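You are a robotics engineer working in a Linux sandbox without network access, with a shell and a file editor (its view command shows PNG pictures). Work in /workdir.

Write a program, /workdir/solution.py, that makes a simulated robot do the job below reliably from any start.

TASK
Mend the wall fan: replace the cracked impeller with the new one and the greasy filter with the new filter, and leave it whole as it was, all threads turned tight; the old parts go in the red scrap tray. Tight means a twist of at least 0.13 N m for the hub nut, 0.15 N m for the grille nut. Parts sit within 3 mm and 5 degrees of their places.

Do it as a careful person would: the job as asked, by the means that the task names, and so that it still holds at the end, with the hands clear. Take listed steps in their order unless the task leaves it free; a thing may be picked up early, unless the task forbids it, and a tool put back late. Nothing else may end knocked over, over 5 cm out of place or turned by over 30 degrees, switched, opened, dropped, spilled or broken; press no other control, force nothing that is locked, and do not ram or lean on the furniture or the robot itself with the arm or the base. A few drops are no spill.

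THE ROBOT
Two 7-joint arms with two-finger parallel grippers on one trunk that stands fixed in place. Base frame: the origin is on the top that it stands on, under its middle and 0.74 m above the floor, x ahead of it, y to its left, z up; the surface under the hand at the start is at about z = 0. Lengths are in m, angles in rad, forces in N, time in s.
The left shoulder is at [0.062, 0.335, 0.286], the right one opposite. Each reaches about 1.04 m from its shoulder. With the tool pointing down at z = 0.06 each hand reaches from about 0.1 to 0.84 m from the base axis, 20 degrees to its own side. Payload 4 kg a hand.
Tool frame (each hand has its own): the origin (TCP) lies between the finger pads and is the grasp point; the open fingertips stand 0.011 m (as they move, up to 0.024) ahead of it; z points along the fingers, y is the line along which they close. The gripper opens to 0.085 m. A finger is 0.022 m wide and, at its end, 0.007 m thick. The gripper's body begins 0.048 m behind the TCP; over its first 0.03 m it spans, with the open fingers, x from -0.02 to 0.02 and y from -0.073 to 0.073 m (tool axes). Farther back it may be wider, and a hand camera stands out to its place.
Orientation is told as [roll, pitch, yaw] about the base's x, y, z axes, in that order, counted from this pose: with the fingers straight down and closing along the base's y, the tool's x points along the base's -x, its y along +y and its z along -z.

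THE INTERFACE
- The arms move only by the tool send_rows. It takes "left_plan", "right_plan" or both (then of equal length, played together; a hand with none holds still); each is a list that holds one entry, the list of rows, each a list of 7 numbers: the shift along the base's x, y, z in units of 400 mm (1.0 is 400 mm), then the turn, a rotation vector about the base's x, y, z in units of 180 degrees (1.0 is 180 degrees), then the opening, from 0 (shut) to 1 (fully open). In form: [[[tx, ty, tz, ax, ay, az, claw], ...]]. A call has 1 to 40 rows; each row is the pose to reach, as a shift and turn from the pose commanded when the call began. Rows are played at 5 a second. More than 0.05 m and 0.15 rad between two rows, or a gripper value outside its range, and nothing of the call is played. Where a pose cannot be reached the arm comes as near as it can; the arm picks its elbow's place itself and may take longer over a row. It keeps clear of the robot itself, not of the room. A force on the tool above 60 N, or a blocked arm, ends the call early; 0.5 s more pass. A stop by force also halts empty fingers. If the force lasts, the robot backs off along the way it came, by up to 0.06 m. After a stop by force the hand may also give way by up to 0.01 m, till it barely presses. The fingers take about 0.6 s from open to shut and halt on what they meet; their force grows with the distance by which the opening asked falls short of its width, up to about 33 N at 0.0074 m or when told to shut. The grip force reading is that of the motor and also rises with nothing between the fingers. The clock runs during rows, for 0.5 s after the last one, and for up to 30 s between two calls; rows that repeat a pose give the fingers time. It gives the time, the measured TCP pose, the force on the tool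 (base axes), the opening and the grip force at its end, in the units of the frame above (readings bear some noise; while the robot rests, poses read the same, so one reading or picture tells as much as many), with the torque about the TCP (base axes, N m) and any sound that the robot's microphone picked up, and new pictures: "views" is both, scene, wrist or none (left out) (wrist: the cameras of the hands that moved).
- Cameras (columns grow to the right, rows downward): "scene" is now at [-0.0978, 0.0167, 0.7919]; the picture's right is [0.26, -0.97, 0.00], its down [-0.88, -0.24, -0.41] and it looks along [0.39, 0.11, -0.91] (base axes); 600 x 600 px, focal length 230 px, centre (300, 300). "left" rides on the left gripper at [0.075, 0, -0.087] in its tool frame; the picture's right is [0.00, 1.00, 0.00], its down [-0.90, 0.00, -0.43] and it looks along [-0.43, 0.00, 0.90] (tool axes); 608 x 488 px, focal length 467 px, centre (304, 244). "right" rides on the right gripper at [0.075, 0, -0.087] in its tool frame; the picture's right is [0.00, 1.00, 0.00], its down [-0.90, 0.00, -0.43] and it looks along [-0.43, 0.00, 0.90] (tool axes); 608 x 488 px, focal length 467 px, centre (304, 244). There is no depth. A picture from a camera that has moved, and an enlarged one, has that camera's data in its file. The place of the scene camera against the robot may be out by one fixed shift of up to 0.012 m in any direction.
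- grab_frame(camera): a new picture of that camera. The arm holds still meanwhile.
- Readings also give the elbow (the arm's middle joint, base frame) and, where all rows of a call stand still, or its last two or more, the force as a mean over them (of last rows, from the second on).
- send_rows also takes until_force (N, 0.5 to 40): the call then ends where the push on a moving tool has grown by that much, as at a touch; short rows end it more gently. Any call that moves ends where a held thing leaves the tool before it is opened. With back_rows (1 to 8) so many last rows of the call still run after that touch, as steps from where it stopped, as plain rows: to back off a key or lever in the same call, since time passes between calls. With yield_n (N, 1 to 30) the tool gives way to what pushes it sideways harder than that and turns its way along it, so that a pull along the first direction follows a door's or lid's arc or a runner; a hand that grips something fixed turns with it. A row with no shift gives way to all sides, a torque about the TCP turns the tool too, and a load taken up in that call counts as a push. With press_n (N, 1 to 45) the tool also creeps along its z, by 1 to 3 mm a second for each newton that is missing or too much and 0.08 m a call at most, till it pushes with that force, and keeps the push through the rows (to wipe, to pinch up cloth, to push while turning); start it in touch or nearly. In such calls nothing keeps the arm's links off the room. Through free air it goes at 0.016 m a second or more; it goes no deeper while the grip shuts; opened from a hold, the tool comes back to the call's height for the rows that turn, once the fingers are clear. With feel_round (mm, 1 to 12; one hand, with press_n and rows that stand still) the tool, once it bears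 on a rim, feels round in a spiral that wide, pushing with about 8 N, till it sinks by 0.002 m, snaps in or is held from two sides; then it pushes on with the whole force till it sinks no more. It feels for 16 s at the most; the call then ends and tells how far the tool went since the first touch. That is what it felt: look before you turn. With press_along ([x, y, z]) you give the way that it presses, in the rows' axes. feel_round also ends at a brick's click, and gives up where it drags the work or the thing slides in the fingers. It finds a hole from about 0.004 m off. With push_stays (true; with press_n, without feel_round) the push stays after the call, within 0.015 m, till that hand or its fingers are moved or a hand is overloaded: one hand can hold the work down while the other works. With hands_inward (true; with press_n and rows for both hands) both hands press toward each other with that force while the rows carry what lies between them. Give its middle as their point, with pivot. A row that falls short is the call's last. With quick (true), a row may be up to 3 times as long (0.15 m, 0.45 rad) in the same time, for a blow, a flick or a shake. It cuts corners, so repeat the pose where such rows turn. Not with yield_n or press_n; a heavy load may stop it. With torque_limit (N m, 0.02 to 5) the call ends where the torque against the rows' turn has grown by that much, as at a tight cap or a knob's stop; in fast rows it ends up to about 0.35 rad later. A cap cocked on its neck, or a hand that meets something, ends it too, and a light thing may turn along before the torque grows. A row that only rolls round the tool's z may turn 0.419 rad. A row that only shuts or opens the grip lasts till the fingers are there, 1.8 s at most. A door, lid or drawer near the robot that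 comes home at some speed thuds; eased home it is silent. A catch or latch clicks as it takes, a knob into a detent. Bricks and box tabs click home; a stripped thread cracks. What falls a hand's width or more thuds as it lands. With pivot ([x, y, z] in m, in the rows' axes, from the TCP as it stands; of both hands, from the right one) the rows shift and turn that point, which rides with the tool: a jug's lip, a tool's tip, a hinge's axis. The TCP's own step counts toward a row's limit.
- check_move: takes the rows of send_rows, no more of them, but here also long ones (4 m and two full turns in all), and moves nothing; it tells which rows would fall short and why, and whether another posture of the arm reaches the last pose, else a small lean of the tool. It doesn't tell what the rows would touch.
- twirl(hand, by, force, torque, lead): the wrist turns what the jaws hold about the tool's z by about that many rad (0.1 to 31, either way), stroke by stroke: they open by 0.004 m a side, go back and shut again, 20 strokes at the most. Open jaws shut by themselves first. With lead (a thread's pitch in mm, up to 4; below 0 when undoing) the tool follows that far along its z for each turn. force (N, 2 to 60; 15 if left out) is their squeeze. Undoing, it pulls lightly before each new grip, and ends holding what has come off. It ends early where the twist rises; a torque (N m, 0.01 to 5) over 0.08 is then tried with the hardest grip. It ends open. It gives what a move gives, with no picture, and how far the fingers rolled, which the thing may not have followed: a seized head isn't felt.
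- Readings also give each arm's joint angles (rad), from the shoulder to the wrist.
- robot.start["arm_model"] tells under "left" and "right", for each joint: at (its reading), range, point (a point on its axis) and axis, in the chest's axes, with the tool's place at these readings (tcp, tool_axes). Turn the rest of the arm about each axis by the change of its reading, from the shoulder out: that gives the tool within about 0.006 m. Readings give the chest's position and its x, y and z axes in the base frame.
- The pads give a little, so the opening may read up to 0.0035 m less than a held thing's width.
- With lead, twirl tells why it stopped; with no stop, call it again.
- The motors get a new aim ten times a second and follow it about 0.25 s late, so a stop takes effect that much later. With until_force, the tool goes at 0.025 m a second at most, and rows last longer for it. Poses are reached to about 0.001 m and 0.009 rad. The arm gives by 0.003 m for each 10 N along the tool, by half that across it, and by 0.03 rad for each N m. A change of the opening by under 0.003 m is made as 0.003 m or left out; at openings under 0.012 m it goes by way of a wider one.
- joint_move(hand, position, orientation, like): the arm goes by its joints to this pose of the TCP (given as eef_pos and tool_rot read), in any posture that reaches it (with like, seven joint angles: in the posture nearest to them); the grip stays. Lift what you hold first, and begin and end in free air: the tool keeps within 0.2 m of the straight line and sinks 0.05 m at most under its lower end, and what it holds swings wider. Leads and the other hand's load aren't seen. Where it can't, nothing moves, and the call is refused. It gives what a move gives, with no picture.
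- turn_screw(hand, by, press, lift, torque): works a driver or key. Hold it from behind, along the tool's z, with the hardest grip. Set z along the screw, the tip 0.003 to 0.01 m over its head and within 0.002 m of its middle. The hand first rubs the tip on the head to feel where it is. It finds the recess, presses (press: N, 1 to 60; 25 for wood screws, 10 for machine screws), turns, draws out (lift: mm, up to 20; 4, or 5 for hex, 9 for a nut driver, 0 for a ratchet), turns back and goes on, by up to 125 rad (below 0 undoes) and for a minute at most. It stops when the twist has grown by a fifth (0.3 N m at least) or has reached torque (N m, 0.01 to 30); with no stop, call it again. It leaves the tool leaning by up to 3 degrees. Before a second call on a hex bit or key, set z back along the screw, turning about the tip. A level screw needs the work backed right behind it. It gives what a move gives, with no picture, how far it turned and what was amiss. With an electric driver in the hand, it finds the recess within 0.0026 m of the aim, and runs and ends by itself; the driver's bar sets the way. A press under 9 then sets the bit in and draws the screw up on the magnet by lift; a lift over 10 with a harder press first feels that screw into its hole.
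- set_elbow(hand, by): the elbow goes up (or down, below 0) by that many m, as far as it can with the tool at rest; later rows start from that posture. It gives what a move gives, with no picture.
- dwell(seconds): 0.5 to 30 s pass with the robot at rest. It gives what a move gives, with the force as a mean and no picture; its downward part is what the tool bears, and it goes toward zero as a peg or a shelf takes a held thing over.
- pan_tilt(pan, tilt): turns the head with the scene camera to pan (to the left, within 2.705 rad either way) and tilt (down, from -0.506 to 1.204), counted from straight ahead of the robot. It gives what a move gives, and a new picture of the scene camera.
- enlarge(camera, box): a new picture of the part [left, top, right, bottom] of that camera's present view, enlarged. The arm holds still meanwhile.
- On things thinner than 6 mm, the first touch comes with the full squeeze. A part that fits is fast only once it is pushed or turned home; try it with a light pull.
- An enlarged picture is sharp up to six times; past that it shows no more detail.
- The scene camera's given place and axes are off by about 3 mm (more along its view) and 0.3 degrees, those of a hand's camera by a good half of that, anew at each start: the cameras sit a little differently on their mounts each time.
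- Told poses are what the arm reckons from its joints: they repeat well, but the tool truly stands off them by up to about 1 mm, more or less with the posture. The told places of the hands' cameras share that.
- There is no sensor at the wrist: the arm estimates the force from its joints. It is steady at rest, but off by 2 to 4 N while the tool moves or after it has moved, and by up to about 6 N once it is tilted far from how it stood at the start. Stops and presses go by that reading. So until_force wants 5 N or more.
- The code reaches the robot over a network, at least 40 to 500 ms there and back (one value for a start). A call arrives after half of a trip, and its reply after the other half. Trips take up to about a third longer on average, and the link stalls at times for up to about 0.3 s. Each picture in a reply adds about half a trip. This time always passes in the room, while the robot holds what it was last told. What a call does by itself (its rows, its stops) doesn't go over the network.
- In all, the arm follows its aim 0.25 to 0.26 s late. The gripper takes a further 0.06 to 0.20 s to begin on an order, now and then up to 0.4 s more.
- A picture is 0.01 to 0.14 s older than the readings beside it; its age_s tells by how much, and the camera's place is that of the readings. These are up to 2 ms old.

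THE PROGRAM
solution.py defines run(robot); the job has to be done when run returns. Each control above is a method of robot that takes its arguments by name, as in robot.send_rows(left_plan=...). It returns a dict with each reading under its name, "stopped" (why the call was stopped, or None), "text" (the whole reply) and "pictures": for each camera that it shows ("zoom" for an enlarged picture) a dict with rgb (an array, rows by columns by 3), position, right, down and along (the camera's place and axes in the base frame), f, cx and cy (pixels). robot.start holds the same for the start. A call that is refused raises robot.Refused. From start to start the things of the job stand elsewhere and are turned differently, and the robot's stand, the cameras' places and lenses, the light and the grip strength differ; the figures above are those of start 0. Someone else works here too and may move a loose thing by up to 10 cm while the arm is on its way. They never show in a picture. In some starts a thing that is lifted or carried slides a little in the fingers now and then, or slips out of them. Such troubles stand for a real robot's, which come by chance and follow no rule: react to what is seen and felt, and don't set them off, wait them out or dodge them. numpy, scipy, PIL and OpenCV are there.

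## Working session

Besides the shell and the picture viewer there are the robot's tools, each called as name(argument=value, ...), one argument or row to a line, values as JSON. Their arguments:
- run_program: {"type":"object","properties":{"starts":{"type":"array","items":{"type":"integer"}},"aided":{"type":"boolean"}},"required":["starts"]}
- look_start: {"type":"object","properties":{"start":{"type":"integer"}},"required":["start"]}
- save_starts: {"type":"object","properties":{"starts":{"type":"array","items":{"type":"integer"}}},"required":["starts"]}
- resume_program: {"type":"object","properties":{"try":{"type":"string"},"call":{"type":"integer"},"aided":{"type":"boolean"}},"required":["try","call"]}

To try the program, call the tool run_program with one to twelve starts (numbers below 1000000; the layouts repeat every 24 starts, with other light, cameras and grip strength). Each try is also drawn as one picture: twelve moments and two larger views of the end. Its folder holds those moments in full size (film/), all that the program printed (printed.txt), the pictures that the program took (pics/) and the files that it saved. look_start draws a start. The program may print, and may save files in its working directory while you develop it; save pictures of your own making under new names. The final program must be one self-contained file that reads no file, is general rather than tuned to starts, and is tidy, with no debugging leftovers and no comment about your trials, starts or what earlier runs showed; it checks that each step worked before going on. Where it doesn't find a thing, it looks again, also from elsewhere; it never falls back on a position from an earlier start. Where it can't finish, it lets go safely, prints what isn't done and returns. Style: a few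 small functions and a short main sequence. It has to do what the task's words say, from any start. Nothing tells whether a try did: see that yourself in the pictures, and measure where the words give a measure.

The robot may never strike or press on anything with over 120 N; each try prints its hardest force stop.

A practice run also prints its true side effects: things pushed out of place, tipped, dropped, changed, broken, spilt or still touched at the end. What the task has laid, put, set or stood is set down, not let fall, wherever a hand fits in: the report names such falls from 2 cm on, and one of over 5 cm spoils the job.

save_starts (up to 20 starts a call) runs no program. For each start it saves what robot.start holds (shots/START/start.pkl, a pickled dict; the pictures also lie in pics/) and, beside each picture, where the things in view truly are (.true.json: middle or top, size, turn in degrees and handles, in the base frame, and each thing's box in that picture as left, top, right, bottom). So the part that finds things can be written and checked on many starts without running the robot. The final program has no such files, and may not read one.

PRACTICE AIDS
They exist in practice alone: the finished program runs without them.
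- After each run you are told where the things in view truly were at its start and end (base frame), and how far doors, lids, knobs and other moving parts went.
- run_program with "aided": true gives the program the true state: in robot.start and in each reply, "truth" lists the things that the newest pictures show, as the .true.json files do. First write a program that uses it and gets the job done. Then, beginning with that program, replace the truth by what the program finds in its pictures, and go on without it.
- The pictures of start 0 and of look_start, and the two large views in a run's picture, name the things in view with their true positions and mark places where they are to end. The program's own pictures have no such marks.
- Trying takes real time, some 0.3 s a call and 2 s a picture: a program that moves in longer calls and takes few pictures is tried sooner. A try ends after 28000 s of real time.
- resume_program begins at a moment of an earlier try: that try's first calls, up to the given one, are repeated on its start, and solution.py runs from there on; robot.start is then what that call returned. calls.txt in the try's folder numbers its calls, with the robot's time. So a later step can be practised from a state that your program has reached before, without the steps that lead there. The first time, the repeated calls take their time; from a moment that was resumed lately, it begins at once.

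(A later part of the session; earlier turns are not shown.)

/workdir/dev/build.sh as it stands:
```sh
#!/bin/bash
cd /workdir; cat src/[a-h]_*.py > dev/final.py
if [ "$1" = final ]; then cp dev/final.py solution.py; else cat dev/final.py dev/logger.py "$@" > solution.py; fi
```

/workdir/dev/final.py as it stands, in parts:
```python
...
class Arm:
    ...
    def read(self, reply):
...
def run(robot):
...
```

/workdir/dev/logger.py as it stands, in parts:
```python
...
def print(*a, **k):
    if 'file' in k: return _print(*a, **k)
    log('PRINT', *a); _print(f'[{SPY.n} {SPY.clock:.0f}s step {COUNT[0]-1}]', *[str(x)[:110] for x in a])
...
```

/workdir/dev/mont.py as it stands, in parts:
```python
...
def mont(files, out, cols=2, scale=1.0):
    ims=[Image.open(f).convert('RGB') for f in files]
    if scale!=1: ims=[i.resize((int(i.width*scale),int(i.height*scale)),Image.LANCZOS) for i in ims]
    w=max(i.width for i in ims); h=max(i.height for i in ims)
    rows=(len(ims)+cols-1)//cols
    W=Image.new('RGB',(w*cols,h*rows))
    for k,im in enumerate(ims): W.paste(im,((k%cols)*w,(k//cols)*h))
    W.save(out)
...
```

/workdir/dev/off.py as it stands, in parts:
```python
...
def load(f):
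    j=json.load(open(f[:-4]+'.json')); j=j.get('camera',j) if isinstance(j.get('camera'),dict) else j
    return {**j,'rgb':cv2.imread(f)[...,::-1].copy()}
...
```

```bash
cd /workdir; for s in 13 9 16; do echo == $s; grep -n -B3 -A14 'PRINT Trouble' runs/031_start$s/log.txt | cut -c1-210 | head -48; done
```

```text
== 13
626-[ 397 1341.3]     . send_ left_=14 (274.0 267.7 130.1 | -2.733 0.000 0.002) f [0.3, 0.0, -3.1] tz -0.05 w 0.0 el [ 0.38  0.12  0.12  2.45 -0.03  0.57 -0.65] stopped in row 7 (left hand): the held thing left
627-[ 397 1341.3]     ! travel Trouble('stopped in row 7 (left hand): the held thing left the tool; the commanded pose is now the measured one')
628-[ 397 1341.3]   ! lower_into_seat Trouble('stopped in row 7 (left hand): the held thing left the tool; the commanded pose is now the measured one')
629:[ 397 1341.3] PRINT Trouble: stopped in row 7 (left hand): the held thing left the tool; the commanded pose is now the measured one
630-[ 397 1341.3] > let_go 
631-[ 398 1342.3]   . send_ left_=1 (274.0 267.7 129.9 | -2.733 -0.002 0.000) f [1.0, 0.5, -2.1] tz -0.03 w 0.0121 el [ 0.38  0.12  0.12  2.44 -0.03  0.58 -0.65] 
632-[ 399 1343.4]   . send_ left_=2 (274.4 267.8 190.3 | -2.733 0.000 0.002) f [-0.1, 0.1, -0.7] tz 0.01 w 0.0121 el [ 0.39 -0.04  0.11  2.33  0.    0.85 -0.69] 
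633-[ 399 1343.4] > fetch  grille nut
634-[ 399 1343.4]   > pick  grille nut 
635-[ 399 1343.4]     > approach  grille nut 
636-[ 399 1343.4]       > travel  (274.9 267.7 97.3 | -3.777 -0.080 0.000) 0.06
637-[ 400 1347.2]         . send_ left_=10 (276.0 266.7 117.3 | 2.507 -0.084 0.004) f [1.4, 1.3, -0.5] tz -0.02 w 0.0605 el [ 0.25  0.22 -0.08  2.39  0.07  0.61  0.26] 
638-[ 400 1347.2]       > find  grille nut
639-[ 401 1347.2]         < spot grille nut z0.000 r0.120 [0.91, 0.0, 0.0, 0.0] (275.9 250.0 1.0 | 0.563 0.000 0.000) ERR (0.9 -1.0 1.0) yaw -0.0 tilt 0 0.1s
640-[ 402 1348.6]       . send_ left_=1 (276.8 248.5 117.6 | 2.436 -0.079 -0.004) f [-1.4, 0.5, -2.0] tz 0.04 w 0.0406 el [ 0.3   0.23 -0.1   2.38  0.09  0.61  0.23] 
641-[ 403 1349.4]       . send_ left_=1 (277.7 248.8 117.6 | 2.438 -0.079 -0.002) f [-1.3, 0.1, -2.0] tz 0.01 w 0.0406 el [ 0.3   0.23 -0.1   2.38  0.08  0.61  0.23] 
642-[ 404 1353.6]       . send_ left_=18 until=7 (276.8 249.3 27.9 | 2.430 -0.078 0.000) f [1.1, 0.2, -1.8] tz 0.09 w 0.0406 el [ 0.37  0.53 -0.02  2.48  0.17  0.21  0.16] 
643-[ 404 1353.6]       < lower goal (275.9 250.0 8.3 | -3.848 -0.080 0.000) height -0.4 0.0s
--
680-[ 425 1380.3]     . send_ left_=12 (416.8 585.6 111.2 | -1.810 0.004 -0.002) f [1.8, -0.3, -0.9] tz -0.13 w 0.0 el [-0.3   0.57  0.46  1.83 -0.34  0.81 -0.39] stopped in row 8 (left hand): the held thing le
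681-[ 425 1380.3]     ! travel Trouble('stopped in row 8 (left hand): the held thing left the tool; the commanded pose is now the measured one')
682-[ 425 1380.3]   ! lower_into_seat Trouble('stopped in row 8 (left hand): the held thing left the tool; the commanded pose is now the measured one')
683:[ 425 1380.3] PRINT Trouble: stopped in row 8 (left hand): the held thing left the tool; the commanded pose is now the measured one
684-[ 425 1380.3] > let_go 
685-[ 426 1381.3]   . send_ left_=1 (416.9 585.7 110.8 | -1.810 0.004 -0.002) f [1.3, -0.5, -2.1] tz -0.06 w 0.0121 el [-0.3   0.57  0.46  1.83 -0.34  0.81 -0.39] 
686-[ 427 1382.4]   . send_ left_=2 (416.8 585.7 190.5 | -1.810 0.004 -0.002) f [0.3, -0.6, -0.6] tz -0.01 w 0.0121 el [-0.26  0.45  0.52  1.73 -0.25  1.03 -0.47] 
687-[ 428 1383.9]   . joint  (416.7 585.8 190.9 | -1.810 0.004 -0.002) f [0.5, 0.2, -0.3] tz 0.0 w 0.0121 el [-0.42  0.43  0.28  1.72 -0.13  1.01 -0.58] 
688-[ 429 1385.3]   . joint  (416.9 585.7 190.8 | -1.810 0.004 -0.002) f [0.4, 0.8, -0.8] tz 0.05 w 0.0121 el [-0.6   0.42  0.04  1.71 -0.02  1.   -0.69] 
689-[ 429 1385.3] > fetch  grille nut
690-[ 429 1385.3]   > pick  grille nut  
691-[ 429 1385.3]     > approach  grille nut 
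692-[ 429 1385.3]       > travel  (416.1 585.4 96.5 | -1.896 0.000 0.000) 0.06
693-[ 430 1386.6]         . send_ left_=3 (415.6 585.7 116.0 | -1.895 0.000 -0.002) f [1.0, -0.4, -3.0] tz 0.27 w 0.0605 el [-0.61  0.54  0.02  1.82 -0.01  0.79 -0.61] 
694-[ 430 1386.6]       > find  grille nut
695-[ 431 1386.6]         < spot grille nut z0.000 r0.120 [1.0, 0.0, 0.0, 0.0] (431.9 595.4 1.3 | 2.288 0.000 0.000) ERR (-0.1 1.4 1.3) yaw -0.0 tilt 0 0.0s
696-[ 432 1388.0]       . send_ left_=3 (432.3 595.5 116.3 | -2.217 0.000 -0.003) f [1.3, -0.1, -0.4] tz -0.06 w 0.0406 el [-0.66  0.57 -0.06  1.75  0.05  0.82 -0.35] 
697-[ 433 1388.8]       . send_ left_=1 (432.2 595.4 116.1 | -2.223 -0.005 0.005) f [0.5, -0.9, -2.0] tz -0.04 w 0.0406 el [-0.67  0.57 -0.07  1.74  0.04  0.83 -0.33] 
== 9
120-[  76  294.3]     . send_ left_=19 (415.3 487.9 88.1 | -1.772 0.002 -0.002) f [0.0, 0.2, 1.2] tz 0.22 w 0.0 el [-0.36  0.51  0.08  2.01 -0.06  0.62 -0.89] stopped in row 14 (left hand): the held thing left 
121-[  76  294.3]     ! travel Trouble('stopped in row 14 (left hand): the held thing left the tool; the commanded pose is now the measured one')
122-[  76  294.3]   ! set_down Trouble('stopped in row 14 (left hand): the held thing left the tool; the commanded pose is now the measured one')
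123:[  76  294.3] PRINT Trouble: stopped in row 14 (left hand): the held thing left the tool; the commanded pose is now the measured one
124-[  76  294.3] > let_go 
125-[  77  295.4]   . send_ left_=1 (415.3 487.8 88.1 | -1.773 0.002 -0.002) f [-0.7, 0.5, 0.4] tz 0.16 w 0.012 el [-0.36  0.51  0.08  2.01 -0.06  0.62 -0.89] 
126-[  78  296.7]   . send_ left_=3 (414.9 488.1 190.2 | -1.773 0.004 0.000) f [-0.4, 0.9, 0.4] tz -0.04 w 0.012 el [-0.34  0.32  0.1   1.88 -0.04  0.94 -0.91] 
127-[  78  296.7] > pick  grille nut 
128-[  78  296.7]   > approach  grille nut 
129-[  78  296.7]     > travel  (415.8 488.5 96.5 | -1.780 0.000 0.000) 0.06
130-[  79  298.2]       . send_ left_=2 (415.9 488.3 116.0 | -1.782 0.000 -0.005) f [-0.5, 1.3, 1.8] tz 0.13 w 0.0603 el [-0.35  0.46  0.1   1.98 -0.06  0.72 -0.88] 
131-[  79  298.2]     > find  grille nut
132-[  80  298.2]       < spot grille nut z0.000 r0.120 [1.0, 0.0, 0.2, 0.0] (416.0 475.4 0.5 | -1.949 0.000 0.000) ERR (0.0 1.4 0.5) yaw 0.0 tilt 0 0.1s
133-[  80  298.2]     > travel  (416.0 475.4 97.0 | -1.169 0.000 0.000) 0.06
134-[  81  300.7]       . send_ left_=5 (415.7 475.4 118.0 | -1.162 0.000 0.000) f [-0.2, 1.0, 1.5] tz 0.18 w 0.0603 el [-0.19  0.45  0.27  2.   -0.18  0.72 -1.41] 
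135-[  81  300.7]     > find  grille nut
136-[  82  300.7]       < spot grille nut z0.000 r0.120 [1.0, 0.0, 0.22, 0.0] (415.8 475.5 0.7 | -1.949 0.000 0.000) ERR (-0.2 1.5 0.7) yaw 0.0 tilt 0 0.0s
137-[  83  302.6]     . send_ left_=1 (415.9 475.4 117.6 | -1.174 0.000 -0.002) f [0.3, 1.3, 1.3] tz 0.17 w 0.0405 el [-0.19  0.45  0.27  2.   -0.18  0.72 -1.4 ] 
== 16
683-[ 438 1578.8]     . send_ left_=2 (169.0 150.7 139.1 | 1.044 -0.007 0.000) f [0.8, 0.7, 0.0] tz 0.05 w 0.0 el [ 0.85  0.08 -0.19  2.45  0.04  0.62  1.03] stopped in row 2 (left hand): the held thing left th
684-[ 438 1578.8]     ! travel Trouble('stopped in row 2 (left hand): the held thing left the tool; the commanded pose is now the measured one')
685-[ 438 1578.8]   ! set_down Trouble('stopped in row 2 (left hand): the held thing left the tool; the commanded pose is now the measured one')
686:[ 438 1578.8] PRINT Trouble: stopped in row 2 (left hand): the held thing left the tool; the commanded pose is now the measured one
687-[ 438 1578.8] > let_go 
688-[ 439 1580.0]   . send_ left_=1 (169.0 150.7 139.5 | 1.044 -0.007 0.002) f [0.2, 0.6, 0.0] tz 0.11 w 0.0122 el [ 0.85  0.08 -0.19  2.45  0.04  0.62  1.03] 
689-[ 440 1581.1]   . send_ left_=2 (168.7 150.9 189.3 | 1.044 -0.007 0.000) f [1.2, 0.7, -2.5] tz -0.12 w 0.0122 el [ 0.83 -0.06 -0.19  2.35 -0.    0.86  1.09] 
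690-[ 440 1581.1] > hover  (169.1 149.8 0.0 | 1.043 0.000 0.000) 0.2
691-[ 440 1581.1]   > travel  (181.6 128.5 200.0 | -4.181 0.000 0.000) 0.07
692-[ 441 1583.7]     . send_ left_=9 (181.9 128.1 220.5 | 2.103 0.000 0.000) f [0.3, -0.1, -2.4] tz -0.15 w 0.0704 el [ 0.78 -0.05 -0.22  2.22 -0.02  0.98  0.04] 
693-[ 441 1583.7] > find  fan
694-[ 442 1583.7]   < spot fan z0.000 r0.120 [0.95, 0.58, 0.52, 0.49] (173.7 148.0 -0.1 | 1.037 0.000 0.000) ERR (0.7 1.0 -0.1) yaw 0.4 tilt 0 0.5s
695-[ 442 1583.7] ===== 16 stand_aside
696-[ 442 1583.7] > stand_aside 
697-[ 442 1583.7]   > travel  (-106.7 620.3 330.0 | -1.042 0.000 0.000)
698-[ 443 1587.0]     . send_ left_=9 (244.7 337.5 220.2 | -3.136 -0.002 0.003) f [0.8, -0.6, -3.1] tz 0.04 w 0.0704 el [ 0.28 -0.21  0.27  2.34  0.06  1.01 -0.06] 
699-[ 444 1589.5]     . send_ left_=9 (159.1 508.9 220.2 | -2.087 0.000 0.002) f [1.3, 0.2, -1.7] tz -0.13 w 0.0704 el [-0.16 -0.23  0.75  2.31  0.18  1.01 -0.25] 
700-[ 445 1591.5]     . joint  (159.0 508.6 219.9 | -2.091 0.000 -0.002) f [0.7, 0.8, -1.3] tz -0.09 w 0.0704 el [-0.57 -0.17  0.43  2.31  0.08  0.99 -0.1 ] 
```

```bash
cd /workdir; dev/build.sh final; mkdir -p keep; cp solution.py keep/v1.py; wc solution.py
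```

```text
 1178  7492 59226 solution.py
```

run_program(
  starts=[24,25,26,27,28,29,30,34,35,36,44,46],
)

```text
start 24: the program ran to its end; ended at 1661 s after 467 calls; force stops 0; side effects: none; picture: runs/032_start24/film.png
truly, at the start (base frame, m): fan housing middle [0.141, 0.17, 0.055], turned -90.0 degrees; new impeller middle [0.252, -0.064, 0.012], turned -11.0 degrees; new filter middle [0.376, -0.226, 0.011], turned 70.0 degrees; fan grille middle [0.141, 0.17, 0.097], turned -90.0 degrees; grille nut middle [0.141, 0.244, 0.107], turned -90.0 degrees; grille nut middle [0.14, 0.096, 0.107], turned -90.0 degrees; greasy filter middle [0.141, 0.17, 0.083], turned -90.0 degrees; red scrap tray top [0.26, 0.44, 0.004], turned -90.0 degrees; leaflet middle [0.545, 0.185, 0.133], turned -89.0 degrees; red scrap tray middle [0.26, 0.44, 0.013], turned -90.0 degrees
truly, at the end (base frame, m): fan housing middle [0.142, 0.166, 0.055], turned -90.0 degrees; new filter middle [0.143, 0.165, 0.083], turned 89.0 degrees; fan grille middle [0.142, 0.166, 0.097], turned -90.0 degrees; grille nut middle [0.143, 0.24, 0.107], turned 22.0 degrees; grille nut middle [0.142, 0.092, 0.107], turned 39.0 degrees; cracked impeller middle [0.26, 0.375, 0.016], turned -29.0 degrees; greasy filter middle [0.261, 0.503, 0.015], turned 0.0 degrees; red scrap tray top [0.26, 0.44, 0.004], turned -90.0 degrees
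Trouble: stopped in row 5 (left hand): the held thing left the tool; the commanded pose is now the measured one
The fan is mended.

start 25: the program ran to its end; ended at 1400 s after 429 calls; force stops 0; side effects: none; picture: runs/032_start25/film.png
truly, at the start (base frame, m): fan housing middle [0.109, 0.158, 0.055], turned -93.0 degrees; new impeller middle [0.278, -0.009, 0.012], turned 96.0 degrees; new filter middle [0.218, -0.251, 0.011], turned -133.0 degrees; fan grille middle [0.109, 0.158, 0.097], turned -93.0 degrees; grille nut middle [0.113, 0.232, 0.107], turned -93.0 degrees; grille nut middle [0.106, 0.084, 0.107], turned -93.0 degrees; greasy filter middle [0.109, 0.158, 0.083], turned -93.0 degrees; leaflet middle [0.503, 0.169, 0.133], turned -92.0 degrees; red scrap tray middle [0.26, 0.44, 0.013], turned -90.0 degrees
truly, at the end (base frame, m): fan housing middle [0.277, 0.16, 0.055], turned -93.0 degrees; new filter middle [0.277, 0.161, 0.083], turned -93.0 degrees; fan grille middle [0.276, 0.16, 0.097], turned -93.0 degrees; grille nut middle [0.386, 0.028, 0.008], turned -121.0 degrees; grille nut middle [0.273, 0.087, 0.107], turned 104.0 degrees; cracked impeller middle [0.272, 0.375, 0.016], turned -42.0 degrees; greasy filter middle [0.261, 0.504, 0.015], turned 0.0 degrees; red scrap tray top [0.26, 0.44, 0.004], turned -90.0 degrees
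Trouble: stopped in row 11 (left hand): the held thing left the tool; the commanded pose is now the measured one
Trouble: there is no way to grip the grille nut
Trouble: there is no way to grip the grille nut
Trouble: there is no way to grip the grille nut
Trouble: there is no way to grip the grille nut
Trouble: there is no way to grip the grille nut
Not done: tighten the second grille nut; put the fan back

start 26: the program ran to its end; ended at 2261 s after 649 calls; force stops 0; side effects: wf nut0 on the floor; picture: runs/032_start26/film.png
truly, at the start (base frame, m): fan housing middle [0.287, 0.478, 0.055], turned -126.0 degrees; new impeller middle [0.374, 0.281, 0.012], turned -76.0 degrees; new filter middle [0.248, 0.046, 0.011], turned -160.0 degrees; fan grille middle [0.287, 0.478, 0.097], turned -126.0 degrees; grille nut middle [0.331, 0.538, 0.107], turned -126.0 degrees; grille nut middle [0.244, 0.418, 0.107], turned -126.0 degrees; greasy filter middle [0.287, 0.478, 0.083], turned -126.0 degrees; red scrap tray top [0.566, 0.481, 0.004], turned -135.0 degrees; leaflet middle [0.6, 0.217, 0.133], turned -135.0 degrees; red scrap tray middle [0.566, 0.481, 0.013], turned -135.0 degrees
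truly, at the end (base frame, m): fan housing middle [0.28, 0.486, 0.055], turned -81.0 degrees; new filter middle [0.281, 0.487, 0.083], turned -81.0 degrees; fan grille middle [0.28, 0.486, 0.097], turned -81.0 degrees; grille nut middle [0.292, 0.413, 0.107], turned 53.0 degrees; cracked impeller middle [0.606, 0.532, 0.016], turned -104.0 degrees; greasy filter middle [0.521, 0.435, 0.015], turned -135.0 degrees; red scrap tray top [0.566, 0.481, 0.004], turned -135.0 degrees
Trouble: the grille nut has not come tight
Trouble: the grille nut is nowhere to be seen
Trouble: the grille nut is nowhere to be seen
Trouble: the grille nut is nowhere to be seen
Trouble: the grille nut is nowhere to be seen
Trouble: the grille nut is nowhere to be seen
Not done: tighten the second grille nut; put the fan back

start 27: the program ran to its end; ended at 1594 s after 457 calls; force stops 0; side effects: none; picture: runs/032_start27/film.png
truly, at the start (base frame, m): fan housing middle [0.141, 0.156, 0.055], turned -96.0 degrees; new impeller middle [0.337, 0.191, 0.012], turned 75.0 degrees; new filter middle [0.254, -0.167, 0.011], turned -129.0 degrees; fan grille middle [0.141, 0.156, 0.097], turned -96.0 degrees; grille nut middle [0.148, 0.23, 0.107], turned -96.0 degrees; grille nut middle [0.133, 0.083, 0.107], turned -96.0 degrees; greasy filter middle [0.141, 0.156, 0.083], turned -96.0 degrees; red scrap tray top [0.26, 0.44, 0.004], turned -90.0 degrees; leaflet middle [0.542, 0.166, 0.133], turned -88.0 degrees; red scrap tray middle [0.26, 0.44, 0.013], turned -90.0 degrees
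truly, at the end (base frame, m): fan housing middle [0.141, 0.151, 0.055], turned -96.0 degrees; new filter middle [0.141, 0.15, 0.083], turned -96.0 degrees; fan grille middle [0.14, 0.152, 0.097], turned -96.0 degrees; grille nut middle [0.148, 0.225, 0.107], turned 17.0 degrees; grille nut middle [0.133, 0.078, 0.107], turned 22.0 degrees; cracked impeller middle [0.262, 0.377, 0.016], turned -2.0 degrees; greasy filter middle [0.259, 0.505, 0.015], turned 0.0 degrees; red scrap tray top [0.26, 0.44, 0.004], turned -90.0 degrees
The fan is mended.

start 28: the program ran to its end; ended at 1692 s after 457 calls; force stops 0; side effects: none; picture: runs/032_start28/film.png
truly, at the start (base frame, m): fan housing middle [0.132, 0.147, 0.055], turned -98.0 degrees; new impeller middle [0.223, -0.151, 0.012], turned -8.0 degrees; new filter middle [0.269, -0.321, 0.011], turned -80.0 degrees; fan grille middle [0.132, 0.147, 0.097], turned -98.0 degrees; grille nut middle [0.142, 0.22, 0.107], turned -98.0 degrees; grille nut middle [0.121, 0.074, 0.107], turned -98.0 degrees; greasy filter middle [0.132, 0.147, 0.083], turned -98.0 degrees; red scrap tray top [0.26, 0.44, 0.004], turned -90.0 degrees; leaflet middle [0.534, 0.046, 0.133], turned -94.0 degrees; red scrap tray middle [0.26, 0.44, 0.013], turned -90.0 degrees
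truly, at the end (base frame, m): fan housing middle [0.133, 0.148, 0.055], turned -98.0 degrees; new filter middle [0.132, 0.148, 0.083], turned -98.0 degrees; fan grille middle [0.133, 0.148, 0.097], turned -98.0 degrees; grille nut middle [0.143, 0.222, 0.107], turned 19.0 degrees; grille nut middle [0.123, 0.075, 0.107], turned 76.0 degrees; cracked impeller middle [0.261, 0.377, 0.016], turned -24.0 degrees; greasy filter middle [0.261, 0.504, 0.015], turned 0.0 degrees; red scrap tray top [0.26, 0.44, 0.004], turned -90.0 degrees
The fan is mended.

start 29: the program ran to its end; ended at 1548 s after 466 calls; force stops 0; side effects: none; picture: runs/032_start29/film.png
truly, at the start (base frame, m): fan housing middle [0.289, 0.338, 0.055], turned -163.0 degrees; new impeller middle [0.099, 0.145, 0.012], turned -150.0 degrees; new filter middle [0.198, -0.076, 0.011], turned -2.0 degrees; fan grille middle [0.289, 0.338, 0.097], turned -163.0 degrees; grille nut middle [0.36, 0.359, 0.107], turned -163.0 degrees; grille nut middle [0.218, 0.316, 0.107], turned -163.0 degrees; greasy filter middle [0.289, 0.338, 0.083], turned -163.0 degrees; red scrap tray top [0.566, 0.481, 0.004], turned -135.0 degrees; leaflet middle [0.534, 0.092, 0.133], turned -134.0 degrees; red scrap tray middle [0.566, 0.481, 0.013], turned -135.0 degrees
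truly, at the end (base frame, m): fan housing middle [0.289, 0.337, 0.055], turned -163.0 degrees; new filter middle [0.288, 0.337, 0.083], turned 16.0 degrees; fan grille middle [0.29, 0.337, 0.097], turned -163.0 degrees; grille nut middle [0.36, 0.358, 0.107], turned -47.0 degrees; grille nut middle [0.218, 0.316, 0.107], turned -70.0 degrees; cracked impeller middle [0.605, 0.532, 0.016], turned -106.0 degrees; greasy filter middle [0.521, 0.435, 0.015], turned -135.0 degrees; red scrap tray top [0.566, 0.481, 0.004], turned -135.0 degrees
The fan is mended.

start 30: the program ran to its end; ended at 1628 s after 536 calls; force stops 0; side effects: none; picture: runs/032_start30/film.png
truly, at the start (base frame, m): fan housing middle [0.263, 0.208, 0.055], turned -170.0 degrees; new impeller middle [-0.093, 0.104, 0.012], turned 46.0 degrees; new filter middle [0.123, -0.135, 0.011], turned 30.0 degrees; fan grille middle [0.263, 0.208, 0.097], turned -170.0 degrees; grille nut middle [0.336, 0.221, 0.107], turned -170.0 degrees; grille nut middle [0.19, 0.195, 0.107], turned -170.0 degrees; greasy filter middle [0.263, 0.208, 0.083], turned -170.0 degrees; red scrap tray top [0.495, 0.41, 0.004], turned -135.0 degrees; leaflet middle [0.468, 0.023, 0.133], turned -127.0 degrees; red scrap tray middle [0.495, 0.41, 0.013], turned -135.0 degrees
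truly, at the end (base frame, m): fan housing middle [0.284, 0.202, 0.055], turned -140.0 degrees; new impeller middle [0.282, 0.203, 0.04], turned 140.0 degrees; new filter middle [0.249, 0.017, 0.011], turned 43.0 degrees; fan grille middle [0.381, 0.557, 0.018], turned -135.0 degrees; hub nut middle [0.284, 0.202, 0.061], turned -10.0 degrees; grille nut middle [0.141, 0.074, 0.008], turned -175.0 degrees; grille nut middle [0.156, -0.006, 0.008], turned -140.0 degrees; cracked impeller middle [0.542, 0.453, 0.016], turned -72.0 degrees; greasy filter middle [0.451, 0.363, 0.015], turned -135.0 degrees; red scrap tray top [0.495, 0.41, 0.004], turned -135.0 degrees
Trouble: stopped in row 13 (left hand): the held thing left the tool; the commanded pose is now the measured one
Trouble: the fan is nowhere to be seen
Trouble: the fan is nowhere to be seen
Trouble: the fan is nowhere to be seen
Trouble: the fan is nowhere to be seen
Trouble: the fan is nowhere to be seen
Not done: fit the new filter; fit the grille; tighten the first grille nut; tighten the second grille nut; put the fan back

start 34: the program ran to its end; ended at 1672 s after 478 calls; force stops 0; side effects: none; picture: runs/032_start34/film.png
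truly, at the start (base frame, m): fan housing middle [0.292, 0.315, 0.055], turned -114.0 degrees; new impeller middle [0.148, 0.183, 0.012], turned 158.0 degrees; new filter middle [0.174, -0.132, 0.011], turned 174.0 degrees; fan grille middle [0.292, 0.315, 0.097], turned -114.0 degrees; grille nut middle [0.322, 0.382, 0.107], turned -114.0 degrees; grille nut middle [0.263, 0.247, 0.107], turned -114.0 degrees; greasy filter middle [0.292, 0.315, 0.083], turned -114.0 degrees; red scrap tray top [0.566, 0.481, 0.004], turned -135.0 degrees; leaflet middle [0.563, 0.189, 0.133], turned -135.0 degrees; red scrap tray middle [0.566, 0.481, 0.013], turned -135.0 degrees
truly, at the end (base frame, m): fan housing middle [0.292, 0.313, 0.055], turned -114.0 degrees; new filter middle [0.292, 0.313, 0.083], turned -114.0 degrees; fan grille middle [0.292, 0.313, 0.097], turned -114.0 degrees; grille nut middle [0.321, 0.381, 0.107], turned 26.0 degrees; grille nut middle [0.262, 0.245, 0.107], turned 27.0 degrees; cracked impeller middle [0.611, 0.525, 0.016], turned -88.0 degrees; greasy filter middle [0.52, 0.435, 0.015], turned -135.0 degrees; red scrap tray top [0.566, 0.481, 0.004], turned -135.0 degrees
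The fan is mended.

start 35: the program ran to its end; ended at 1732 s after 453 calls; force stops 0; side effects: none; picture: runs/032_start35/film.png
truly, at the start (base frame, m): fan housing middle [0.318, 0.285, 0.055], turned -82.0 degrees; new impeller middle [0.094, 0.193, 0.012], turned -38.0 degrees; new filter middle [0.213, -0.13, 0.011], turned -143.0 degrees; fan grille middle [0.318, 0.285, 0.097], turned -82.0 degrees; grille nut middle [0.307, 0.358, 0.107], turned -82.0 degrees; grille nut middle [0.328, 0.211, 0.107], turned -82.0 degrees; greasy filter middle [0.318, 0.285, 0.083], turned -82.0 degrees; red scrap tray top [0.566, 0.481, 0.004], turned -135.0 degrees; leaflet middle [0.521, 0.08, 0.133], turned -145.0 degrees; red scrap tray middle [0.566, 0.481, 0.013], turned -135.0 degrees
truly, at the end (base frame, m): fan housing middle [0.316, 0.285, 0.055], turned -82.0 degrees; new filter middle [0.316, 0.285, 0.083], turned -82.0 degrees; fan grille middle [0.316, 0.284, 0.097], turned -82.0 degrees; grille nut middle [0.306, 0.358, 0.107], turned 49.0 degrees; grille nut middle [0.327, 0.212, 0.107], turned -6.0 degrees; cracked impeller middle [0.612, 0.525, 0.016], turned -51.0 degrees; greasy filter middle [0.52, 0.434, 0.015], turned -45.0 degrees; red scrap tray top [0.566, 0.481, 0.004], turned -135.0 degrees
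The fan is mended.

start 36: the program ran to its end; ended at 1633 s after 467 calls; force stops 0; side effects: none; picture: runs/032_start36/film.png
truly, at the start (base frame, m): fan housing middle [0.275, 0.365, 0.055], turned -119.0 degrees; new impeller middle [0.131, 0.198, 0.012], turned 79.0 degrees; new filter middle [0.167, 0.014, 0.011], turned -135.0 degrees; fan grille middle [0.275, 0.365, 0.097], turned -119.0 degrees; grille nut middle [0.311, 0.429, 0.107], turned -119.0 degrees; grille nut middle [0.239, 0.3, 0.107], turned -119.0 degrees; greasy filter middle [0.275, 0.365, 0.083], turned -119.0 degrees; red scrap tray top [0.566, 0.481, 0.004], turned -135.0 degrees; leaflet middle [0.598, 0.123, 0.133], turned -135.0 degrees; red scrap tray middle [0.566, 0.481, 0.013], turned -135.0 degrees
truly, at the end (base frame, m): fan housing middle [0.275, 0.363, 0.055], turned -119.0 degrees; new filter middle [0.274, 0.364, 0.083], turned -119.0 degrees; fan grille middle [0.274, 0.363, 0.097], turned -119.0 degrees; grille nut middle [0.31, 0.428, 0.107], turned 6.0 degrees; grille nut middle [0.239, 0.298, 0.107], turned 14.0 degrees; cracked impeller middle [0.613, 0.524, 0.016], turned -76.0 degrees; greasy filter middle [0.522, 0.435, 0.015], turned -135.0 degrees; red scrap tray top [0.566, 0.481, 0.004], turned -135.0 degrees
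The fan is mended.

start 44: the program ran to its end; ended at 1605 s after 457 calls; force stops 0; side effects: none; picture: runs/032_start44/film.png
truly, at the start (base frame, m): fan housing middle [0.167, 0.148, 0.055], turned -59.0 degrees; new impeller middle [0.052, -0.127, 0.012], turned 66.0 degrees; new filter middle [0.346, -0.229, 0.011], turned 38.0 degrees; fan grille middle [0.167, 0.148, 0.097], turned -59.0 degrees; grille nut middle [0.128, 0.211, 0.107], turned -59.0 degrees; grille nut middle [0.206, 0.084, 0.107], turned -59.0 degrees; greasy filter middle [0.167, 0.148, 0.083], turned -59.0 degrees; red scrap tray top [0.26, 0.44, 0.004], turned -90.0 degrees; leaflet middle [0.524, 0.172, 0.133], turned -88.0 degrees; red scrap tray middle [0.26, 0.44, 0.013], turned -90.0 degrees
truly, at the end (base frame, m): fan housing middle [0.166, 0.146, 0.055], turned -58.0 degrees; new filter middle [0.166, 0.148, 0.083], turned 122.0 degrees; fan grille middle [0.166, 0.146, 0.097], turned -58.0 degrees; grille nut middle [0.127, 0.209, 0.107], turned 75.0 degrees; grille nut middle [0.205, 0.083, 0.107], turned 62.0 degrees; cracked impeller middle [0.27, 0.375, 0.016], turned -39.0 degrees; greasy filter middle [0.26, 0.505, 0.015], turned 90.0 degrees; red scrap tray top [0.26, 0.44, 0.004], turned -90.0 degrees
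The fan is mended.

start 46: the program ran to its end; ended at 1648 s after 479 calls; force stops 0; side effects: none; picture: runs/032_start46/film.png
truly, at the start (base frame, m): fan housing middle [0.065, 0.166, 0.055], turned -84.0 degrees; new impeller middle [0.184, -0.033, 0.012], turned -148.0 degrees; new filter middle [0.191, -0.226, 0.011], turned -171.0 degrees; fan grille middle [0.065, 0.166, 0.097], turned -84.0 degrees; grille nut middle [0.058, 0.24, 0.107], turned -84.0 degrees; grille nut middle [0.072, 0.093, 0.107], turned -84.0 degrees; greasy filter middle [0.065, 0.166, 0.083], turned -84.0 degrees; red scrap tray top [0.26, 0.34, 0.004], turned -90.0 degrees; leaflet middle [0.511, -0.001, 0.133], turned -98.0 degrees; red scrap tray middle [0.26, 0.34, 0.013], turned -90.0 degrees
truly, at the end (base frame, m): fan housing middle [0.066, 0.166, 0.055], turned -84.0 degrees; new filter middle [0.066, 0.167, 0.083], turned -84.0 degrees; fan grille middle [0.066, 0.166, 0.097], turned -84.0 degrees; grille nut middle [0.059, 0.24, 0.107], turned 53.0 degrees; grille nut middle [0.073, 0.092, 0.107], turned 57.0 degrees; cracked impeller middle [0.27, 0.402, 0.016], turned -50.0 degrees; greasy filter middle [0.26, 0.276, 0.015], turned -90.0 degrees; red scrap tray top [0.26, 0.34, 0.004], turned -90.0 degrees
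The fan is mended.
```

```bash
cd /workdir; ls runs/032_start26; wc -l runs/032_start26/calls.txt; sed -n 415,500p runs/032_start26/calls.txt | cut -c1-150; ls runs/032_start26/pics | tail -3; ls runs/032_start26/pics | wc -l
```

```text
calls.txt
film
film.png
pics
printed.txt
solution.py
649 runs/032_start26/calls.txt
415 1578.5 s send_rows
416 1590.5 s twirl
417 1595.2 s send_rows
418 1606.5 s twirl
419 1611.3 s send_rows
420 1623.7 s twirl
421 1628.5 s send_rows
422 1641.9 s twirl
423 1646.6 s send_rows
424 1658.6 s twirl
425 1663.3 s send_rows
426 1674.9 s twirl
427 1679.7 s send_rows
428 1691.0 s twirl
429 1695.5 s send_rows
430 1706.6 s twirl
431 1711.1 s send_rows
432 1723.8 s twirl
433 1728.3 s send_rows
434 1740.6 s twirl
435 1742.0 s send_rows
436 1743.3 s send_rows
437 1747.2 s send_rows
438 1747.5 s grab_frame
439 1751.2 s send_rows
440 1751.5 s grab_frame
441 1756.1 s send_rows
442 1759.1 s send_rows
443 1759.5 s grab_frame
444 1763.7 s send_rows
445 1764.1 s grab_frame
446 1767.5 s send_rows
447 1767.8 s grab_frame
448 1772.8 s send_rows
449 1773.1 s grab_frame
450 1778.0 s send_rows
451 1780.8 s joint_move
452 1781.1 s grab_frame
453 1785.2 s send_rows
454 1785.5 s grab_frame
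455 1790.2 s send_rows
456 1790.5 s grab_frame
457 1794.7 s send_rows
458 1795.0 s grab_frame
459 1801.1 s send_rows
460 1803.5 s joint_move
461 1807.1 s send_rows
462 1809.5 s joint_move
463 1811.3 s joint_move
464 1811.7 s grab_frame
465 1816.0 s send_rows
466 1820.2 s send_rows
467 1822.5 s joint_move
468 1824.3 s joint_move
469 1825.8 s joint_move
470 1826.1 s grab_frame
471 1830.7 s send_rows
472 1831.0 s grab_frame
473 1834.0 s send_rows
474 1835.0 s send_rows
475 1838.4 s send_rows
476 1840.5 s send_rows
477 1843.1 s joint_move
478 1846.2 s send_rows
479 1848.2 s joint_move
480 1848.7 s grab_frame
481 1853.1 s send_rows
482 1853.4 s grab_frame
483 1857.8 s send_rows
484 1860.8 s send_rows
485 1861.2 s grab_frame
486 1865.6 s send_rows
487 1865.9 s grab_frame
488 1869.8 s send_rows
489 1870.1 s grab_frame
490 1875.0 s send_rows
491 1875.3 s grab_frame
492 1881.0 s send_rows
493 1883.2 s joint_move
494 1883.5 s grab_frame
495 1888.6 s send_rows
496 1888.9 s grab_frame
497 1894.6 s send_rows
498 1894.8 s grab_frame
499 1899.2 s send_rows
500 1899.5 s grab_frame
699_left.png
701_left.json
701_left.png
290
```

```bash
cd /workdir; cat dev/off.py; cat dev/mont.py; cat dev/resume.py
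```

```text
import sys,pickle,json,time,glob,os
exec(open('/workdir/dev/final.py').read())
np.set_printoptions(precision=4,suppress=True,linewidth=200)
def load(f):
    j=json.load(open(f[:-4]+'.json')); j=j.get('camera',j) if isinstance(j.get('camera'),dict) else j
    return {**j,'rgb':cv2.imread(f)[...,::-1].copy()}
def draw(im,view,outline,pose,k=1,col=(0,255,0),off=(0,0)):
    for p in view.project(placed(seen_points(outline,pose,view),pose)): cv2.circle(im,tuple(np.round(((p+0.5-off)*k-0.5)*16).astype(int)),16,col,-1,cv2.LINE_AA,4)
def crop(view,pic,c,half,k):
    x,y=np.round(view.project(np.array(c))).astype(int); im=cv2.copyMakeBorder(pic['rgb'],600,600,600,600,0)[y+600-half:y+600+half,x+600-half:x+600+half]
    return cv2.resize(np.uint8(255*(im/255.)**0.6),None,fx=k,fy=k,interpolation=cv2.INTER_CUBIC),np.array([x-half,y-half])
def save(ims,n=4):
    while len(ims)%n: ims.append(ims[0]*0)
    cv2.imwrite('/tmp/a.png',np.vstack([np.hstack(ims[i:i+n]) for i in range(0,len(ims),n)])[...,::-1])
class Fake: pass
def bench(s=0):
    r=Fake(); r.start=pickle.load(open(f'/workdir/shots/{s%24}/start.pkl','rb')); return Bench(r)
def frames(run):
    out=[]; f=open(f'/workdir/runs/{run}/frames.pkl','rb'); pics={}
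    for j in sorted(glob.glob(f'/workdir/runs/{run}/pics/*.json')):
        if not os.path.basename(j).startswith('000'): pics.setdefault(tuple(json.load(open(j))['position']),[]).append(j[:-5]+'.png')
    while True:
        try: r=pickle.load(f)
        except EOFError: return {r['n']:r for r in out}
        c=pics.get(tuple(r['position'][0]),[None]); r['file']=c.pop(0) if len(c)>1 else c[0]; r['run']=run; out.append(r)
def view_of(r):
    pic=load(r['file']); v=View(pic,r['mount'] if r['cam']==['left'] else np.zeros(6))
    if r['cam']==['left']:
        for shape in finger_shapes(r['width']): v.hide(placed(shape,r['pose']))
    return pic,v
NAMES={'fan':'fan housing','grille':'fan grille','scrap tray':'red scrap tray'}
def true_poses(r,th):
    half={'fan':0.055,'grille':0.018,'scrap tray':0.0125,'leaflet':0.1325}.get(th.name,th.height/2)
    return [level(t['centre'],t['centre'][2]-half,np.radians(t['yaw']+90*(th.name=='leaflet'))) for t in r['truth'] or [] if t['name']==NAMES.get(th.name,th.name) and 'centre' in t]
def overlay(r,th,pose,outline=None):
    pic,v=view_of(r); im=np.uint8(255*(pic['rgb']/255.)**0.7); im[v.clear==0]//=2; o=th.outline if outline is None else outline
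    m=match(v,o,pose,3); px=v.project(placed(m[0],pose)); d=abs(((px-m[1])*m[2]).sum(1))
    for p,s,dd,c in zip(px,m[3],d,m[4]):
        cv2.circle(im,tuple(np.round(p*16).astype(int)),24,(90,90,255) if not c else (255,0,0) if s==0 else (255,0,255) if dd>max(1.2,0.0006/v.pixel_size(pose[:3])) else (0,255,0) if s>0.7 else (255,255,0),-1,cv2.LINE_AA,4)
    return im
def thawed(run,k):
    src=open('/workdir/dev/logger.py').read(); exec(src[src.index('def thaw'):src.index('_print = print')],globals())
    b=bench(int(run.split('start')[1])); thaw(b,pickle.load(open(f'/workdir/runs/{run}/state{k}.pkl','rb'))[1]); return b
import sys
from PIL import Image
def mont(files, out, cols=2, scale=1.0):
    ims=[Image.open(f).convert('RGB') for f in files]
    if scale!=1: ims=[i.resize((int(i.width*scale),int(i.height*scale)),Image.LANCZOS) for i in ims]
    w=max(i.width for i in ims); h=max(i.height for i in ims)
    rows=(len(ims)+cols-1)//cols
    W=Image.new('RGB',(w*cols,h*rows))
    for k,im in enumerate(ims): W.paste(im,((k%cols)*w,(k//cols)*h))
    W.save(out)
if __name__=='__main__':
    mont(sys.argv[4:], sys.argv[1], int(sys.argv[2]), float(sys.argv[3]))
"""resume.py RUN STEP [LAST]: build solution.py that goes on from that step; prints the call number."""
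import sys,pickle,base64,zlib,os,subprocess
run,step=sys.argv[1],int(sys.argv[2]); last=int(sys.argv[3]) if len(sys.argv)>3 else 99
n,d=pickle.load(open(f'/workdir/runs/{run}/state{step}.pkl','rb'))
s=pickle.load(open(f"/workdir/shots/{int(run.split('start')[1])%24}/start.pkl",'rb')); s.pop('pictures'); s.pop('text')
open('/tmp/res.py','w').write(f"STATE={base64.b64encode(zlib.compress(pickle.dumps(d)))!r}\nFIRST={step}\nLAST={last}\nCALL0={n}\nSTART={s!r}\n")
subprocess.run(['/workdir/dev/build.sh','/tmp/res.py',*sys.argv[4:]]); print('call',n)
```

```bash
cd /workdir; sed -n 385,416p runs/032_start26/calls.txt | tr '\n' ';'; echo; ls runs/032_start26/pics/*.png | sed 's/.*\///' | tr '\n' ' ' | cut -c1-1200
```

```text
385 1445.9 s send_rows;386 1447.5 s joint_move;387 1449.1 s joint_move;388 1449.4 s grab_frame;389 1451.3 s send_rows;390 1453.0 s send_rows;391 1457.6 s send_rows;392 1458.0 s grab_frame;393 1459.3 s send_rows;394 1459.8 s grab_frame;395 1461.4 s send_rows;396 1467.0 s send_rows;397 1469.0 s joint_move;398 1473.1 s send_rows;399 1475.1 s joint_move;400 1475.3 s grab_frame;401 1477.0 s send_rows;402 1480.3 s send_rows;403 1488.2 s send_rows;404 1489.8 s send_rows;405 1494.2 s send_rows;406 1505.8 s twirl;407 1510.5 s send_rows;408 1523.6 s twirl;409 1528.1 s send_rows;410 1540.2 s twirl;411 1544.7 s send_rows;412 1557.8 s twirl;413 1562.4 s send_rows;414 1573.7 s twirl;415 1578.5 s send_rows;416 1590.5 s twirl;
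000_left.png 000_right.png 000_scene.png 012_scene.png 013_left.png 019_left.png 022_left.png 027_left.png 029_left.png 033_left.png 039_left.png 042_left.png 044_left.png 047_left.png 049_left.png 052_left.png 057_left.png 092_left.png 098_left.png 104_left.png 109_left.png 114_left.png 145_left.png 152_left.png 157_left.png 163_left.png 167_left.png 169_left.png 173_left.png 179_left.png 181_left.png 183_left.png 187_left.png 189_left.png 194_left.png 199_left.png 201_left.png 203_left.png 207_left.png 236_left.png 244_left.png 250_left.png 253_left.png 255_left.png 259_left.png 261_left.png 265_left.png 270_left.png 272_left.png 275_left.png 279_left.png 281_left.png 284_left.png 289_left.png 295_left.png 299_left.png 301_left.png 309_left.png 342_left.png 345_left.png 350_left.png 355_left.png 357_left.png 363_left.png 368_left.png 370_left.png 372_left.png 376_left.png 378_left.png 382_left.png 387_left.png 392_left.png 396_left.png 398_left.png 402_left.png 434_left.png 440_left.png 444_left.png 446_left.png 452_left.png 493_left.png 495_left.png 498_left.png 500_left.png 502_left.png 504_left.png 507_left.png 510_left.png 512_left.png 514_left.png 520_left.png 526_left.png 5
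```

```bash
cd /workdir/runs/032_start26/pics; python3 /workdir/dev/mont.py /tmp/a.png 3 0.75 434_left.png 440_left.png 446_left.png 452_left.png 493_left.png 495_left.png; ls ../film; python3 -c "
import json
for n in (402,434,440,444,446,452,493): j=json.load(open(f'{n}_left.json')); print(n,j['position'],j['right'])"
```

```text
00_0s.png
01_36s.png
02_94s.png
03_195s.png
04_340s.png
05_507s.png
06_802s.png
07_1101s.png
08_1367s.png
09_1607s.png
10_1982s.png
11_2261s.png
402 [0.2309, 0.4546, 0.2544] [0.5538, 0.8326, 0.002]
434 [0.2564, 0.4773, 0.2623] [0.8669, 0.4985, -0.0027]
440 [0.4231, -0.1078, 0.2036] [-0.5713, -0.8207, 0.0022]
444 [0.4227, -0.1079, 0.1142] [-0.5784, -0.8157, 0.0073]
446 [0.4217, -0.1085, 0.1144] [-0.5777, -0.8163, 0.0023]
452 [0.1968, 0.5655, 0.2544] [0.0888, 0.9961, 0.0034]
493 [0.3243, 0.6124, 0.3031] [0.7214, -0.6925, 0.0021]
```

View /tmp/a.png

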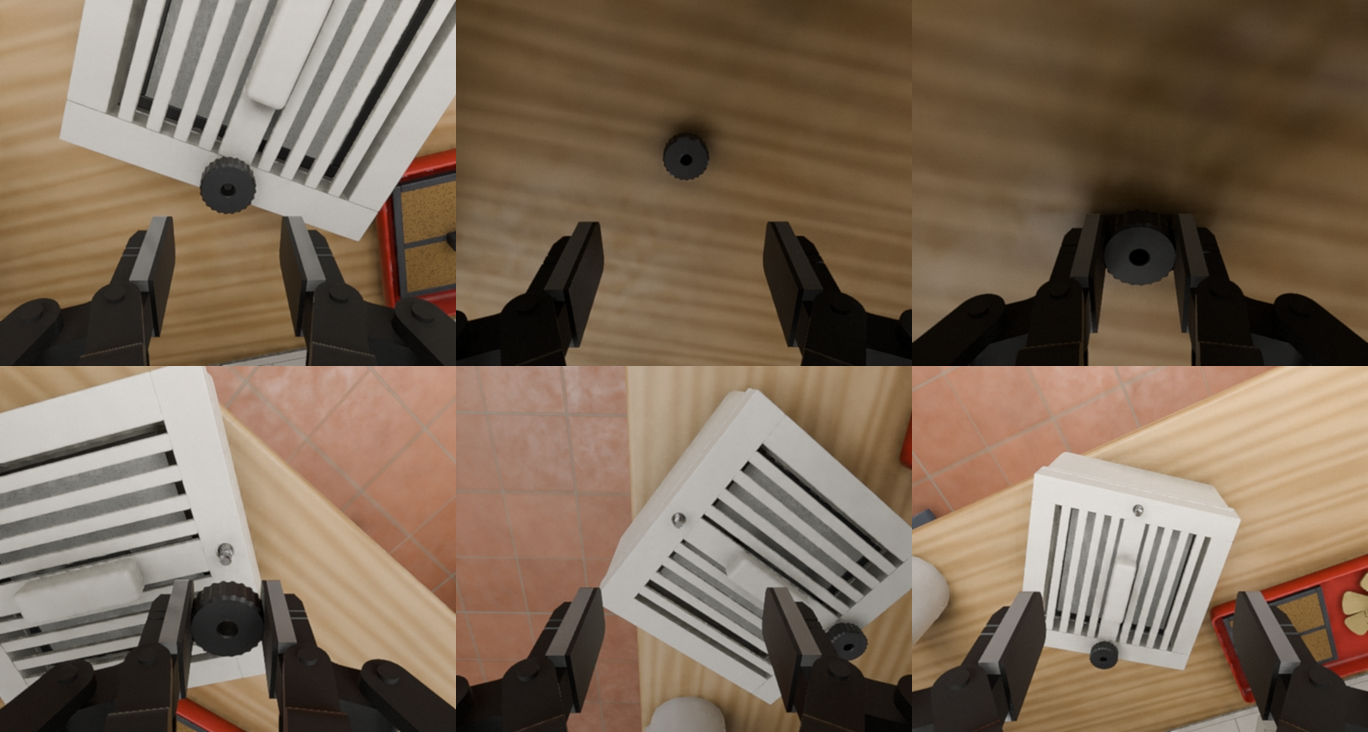

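```bash
cd /workdir; python3 - <<'E'
import glob,json,subprocess
f=sorted(glob.glob('runs/032_start25/pics/*_left.png'))[-8:]
g=sorted(glob.glob('runs/032_start30/pics/*_left.png'))
print(f); 
import re
calls=open('runs/032_start30/calls.txt').read().split('\n')
print(len(g))
for x in g[-75:-50]: print(x[-12:-9],json.load(open(x[:-4]+'.json'))['position'],end='; ')
subprocess.run(['python3','dev/mont.py','/tmp/a.png','4','0.55',*f])
E
```

```text
['runs/032_start25/pics/448_left.png', 'runs/032_start25/pics/452_left.png', 'runs/032_start25/pics/454_left.png', 'runs/032_start25/pics/462_left.png', 'runs/032_start25/pics/465_left.png', 'runs/032_start25/pics/468_left.png', 'runs/032_start25/pics/471_left.png', 'runs/032_start25/pics/474_left.png']
128
311 [0.5971, 0.6296, 0.1261]; 316 [0.2626, 0.1326, 0.2664]; 322 [0.2632, 0.1338, 0.2458]; 325 [0.6584, 0.2423, 0.2793]; 329 [0.6793, 0.2509, 0.1145]; 332 [0.6795, 0.252, 0.204]; 337 [0.7028, 0.2905, 0.2034]; 341 [0.705, 0.29, 0.1128]; 343 [0.705, 0.29, 0.1127]; 347 [0.2729, 0.2787, 0.2532]; 381 [0.3092, 0.272, 0.2166]; 384 [0.3636, 0.1546, 0.3071]; 389 [0.0526, -0.1739, 0.2086]; 393 [0.0564, -0.1718, 0.1204]; 395 [0.0564, -0.1718, 0.1206]; 402 [0.3636, 0.1543, 0.3075]; 404 [0.3598, 0.257, 0.3679]; 407 [0.2427, 0.116, 0.3676]; 409 [0.4236, 0.182, 0.3676]; 411 [0.3043, 0.0262, 0.368]; 415 [0.4524, 0.377, 0.3671]; 417 [0.6167, 0.1007, 0.3926]; 419 [0.3864, 0.5573, 0.3672]; 424 [0.4091, -0.1085, 0.3687]; 426 [0.7017, 0.4005, 0.367]; 
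```

View /tmp/a.png

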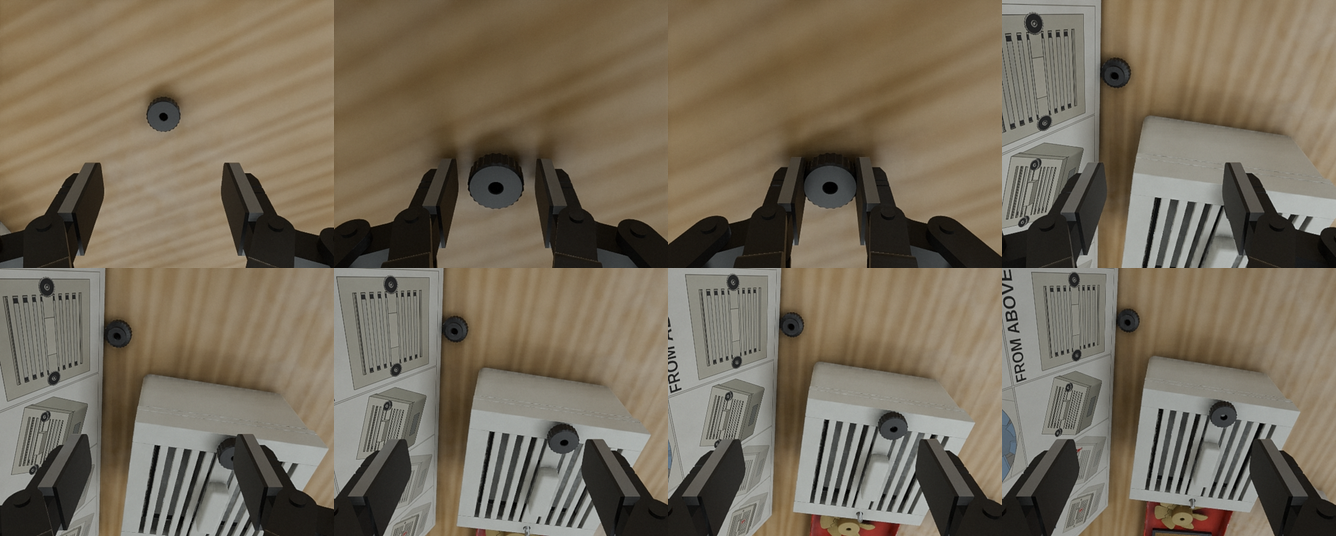

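```bash
cd /workdir/runs/032_start30/pics; python3 /workdir/dev/mont.py /tmp/a.png 3 0.7 384_left.png 395_left.png 402_left.png 404_left.png 407_left.png 409_left.png
```

```text
(no output)
```

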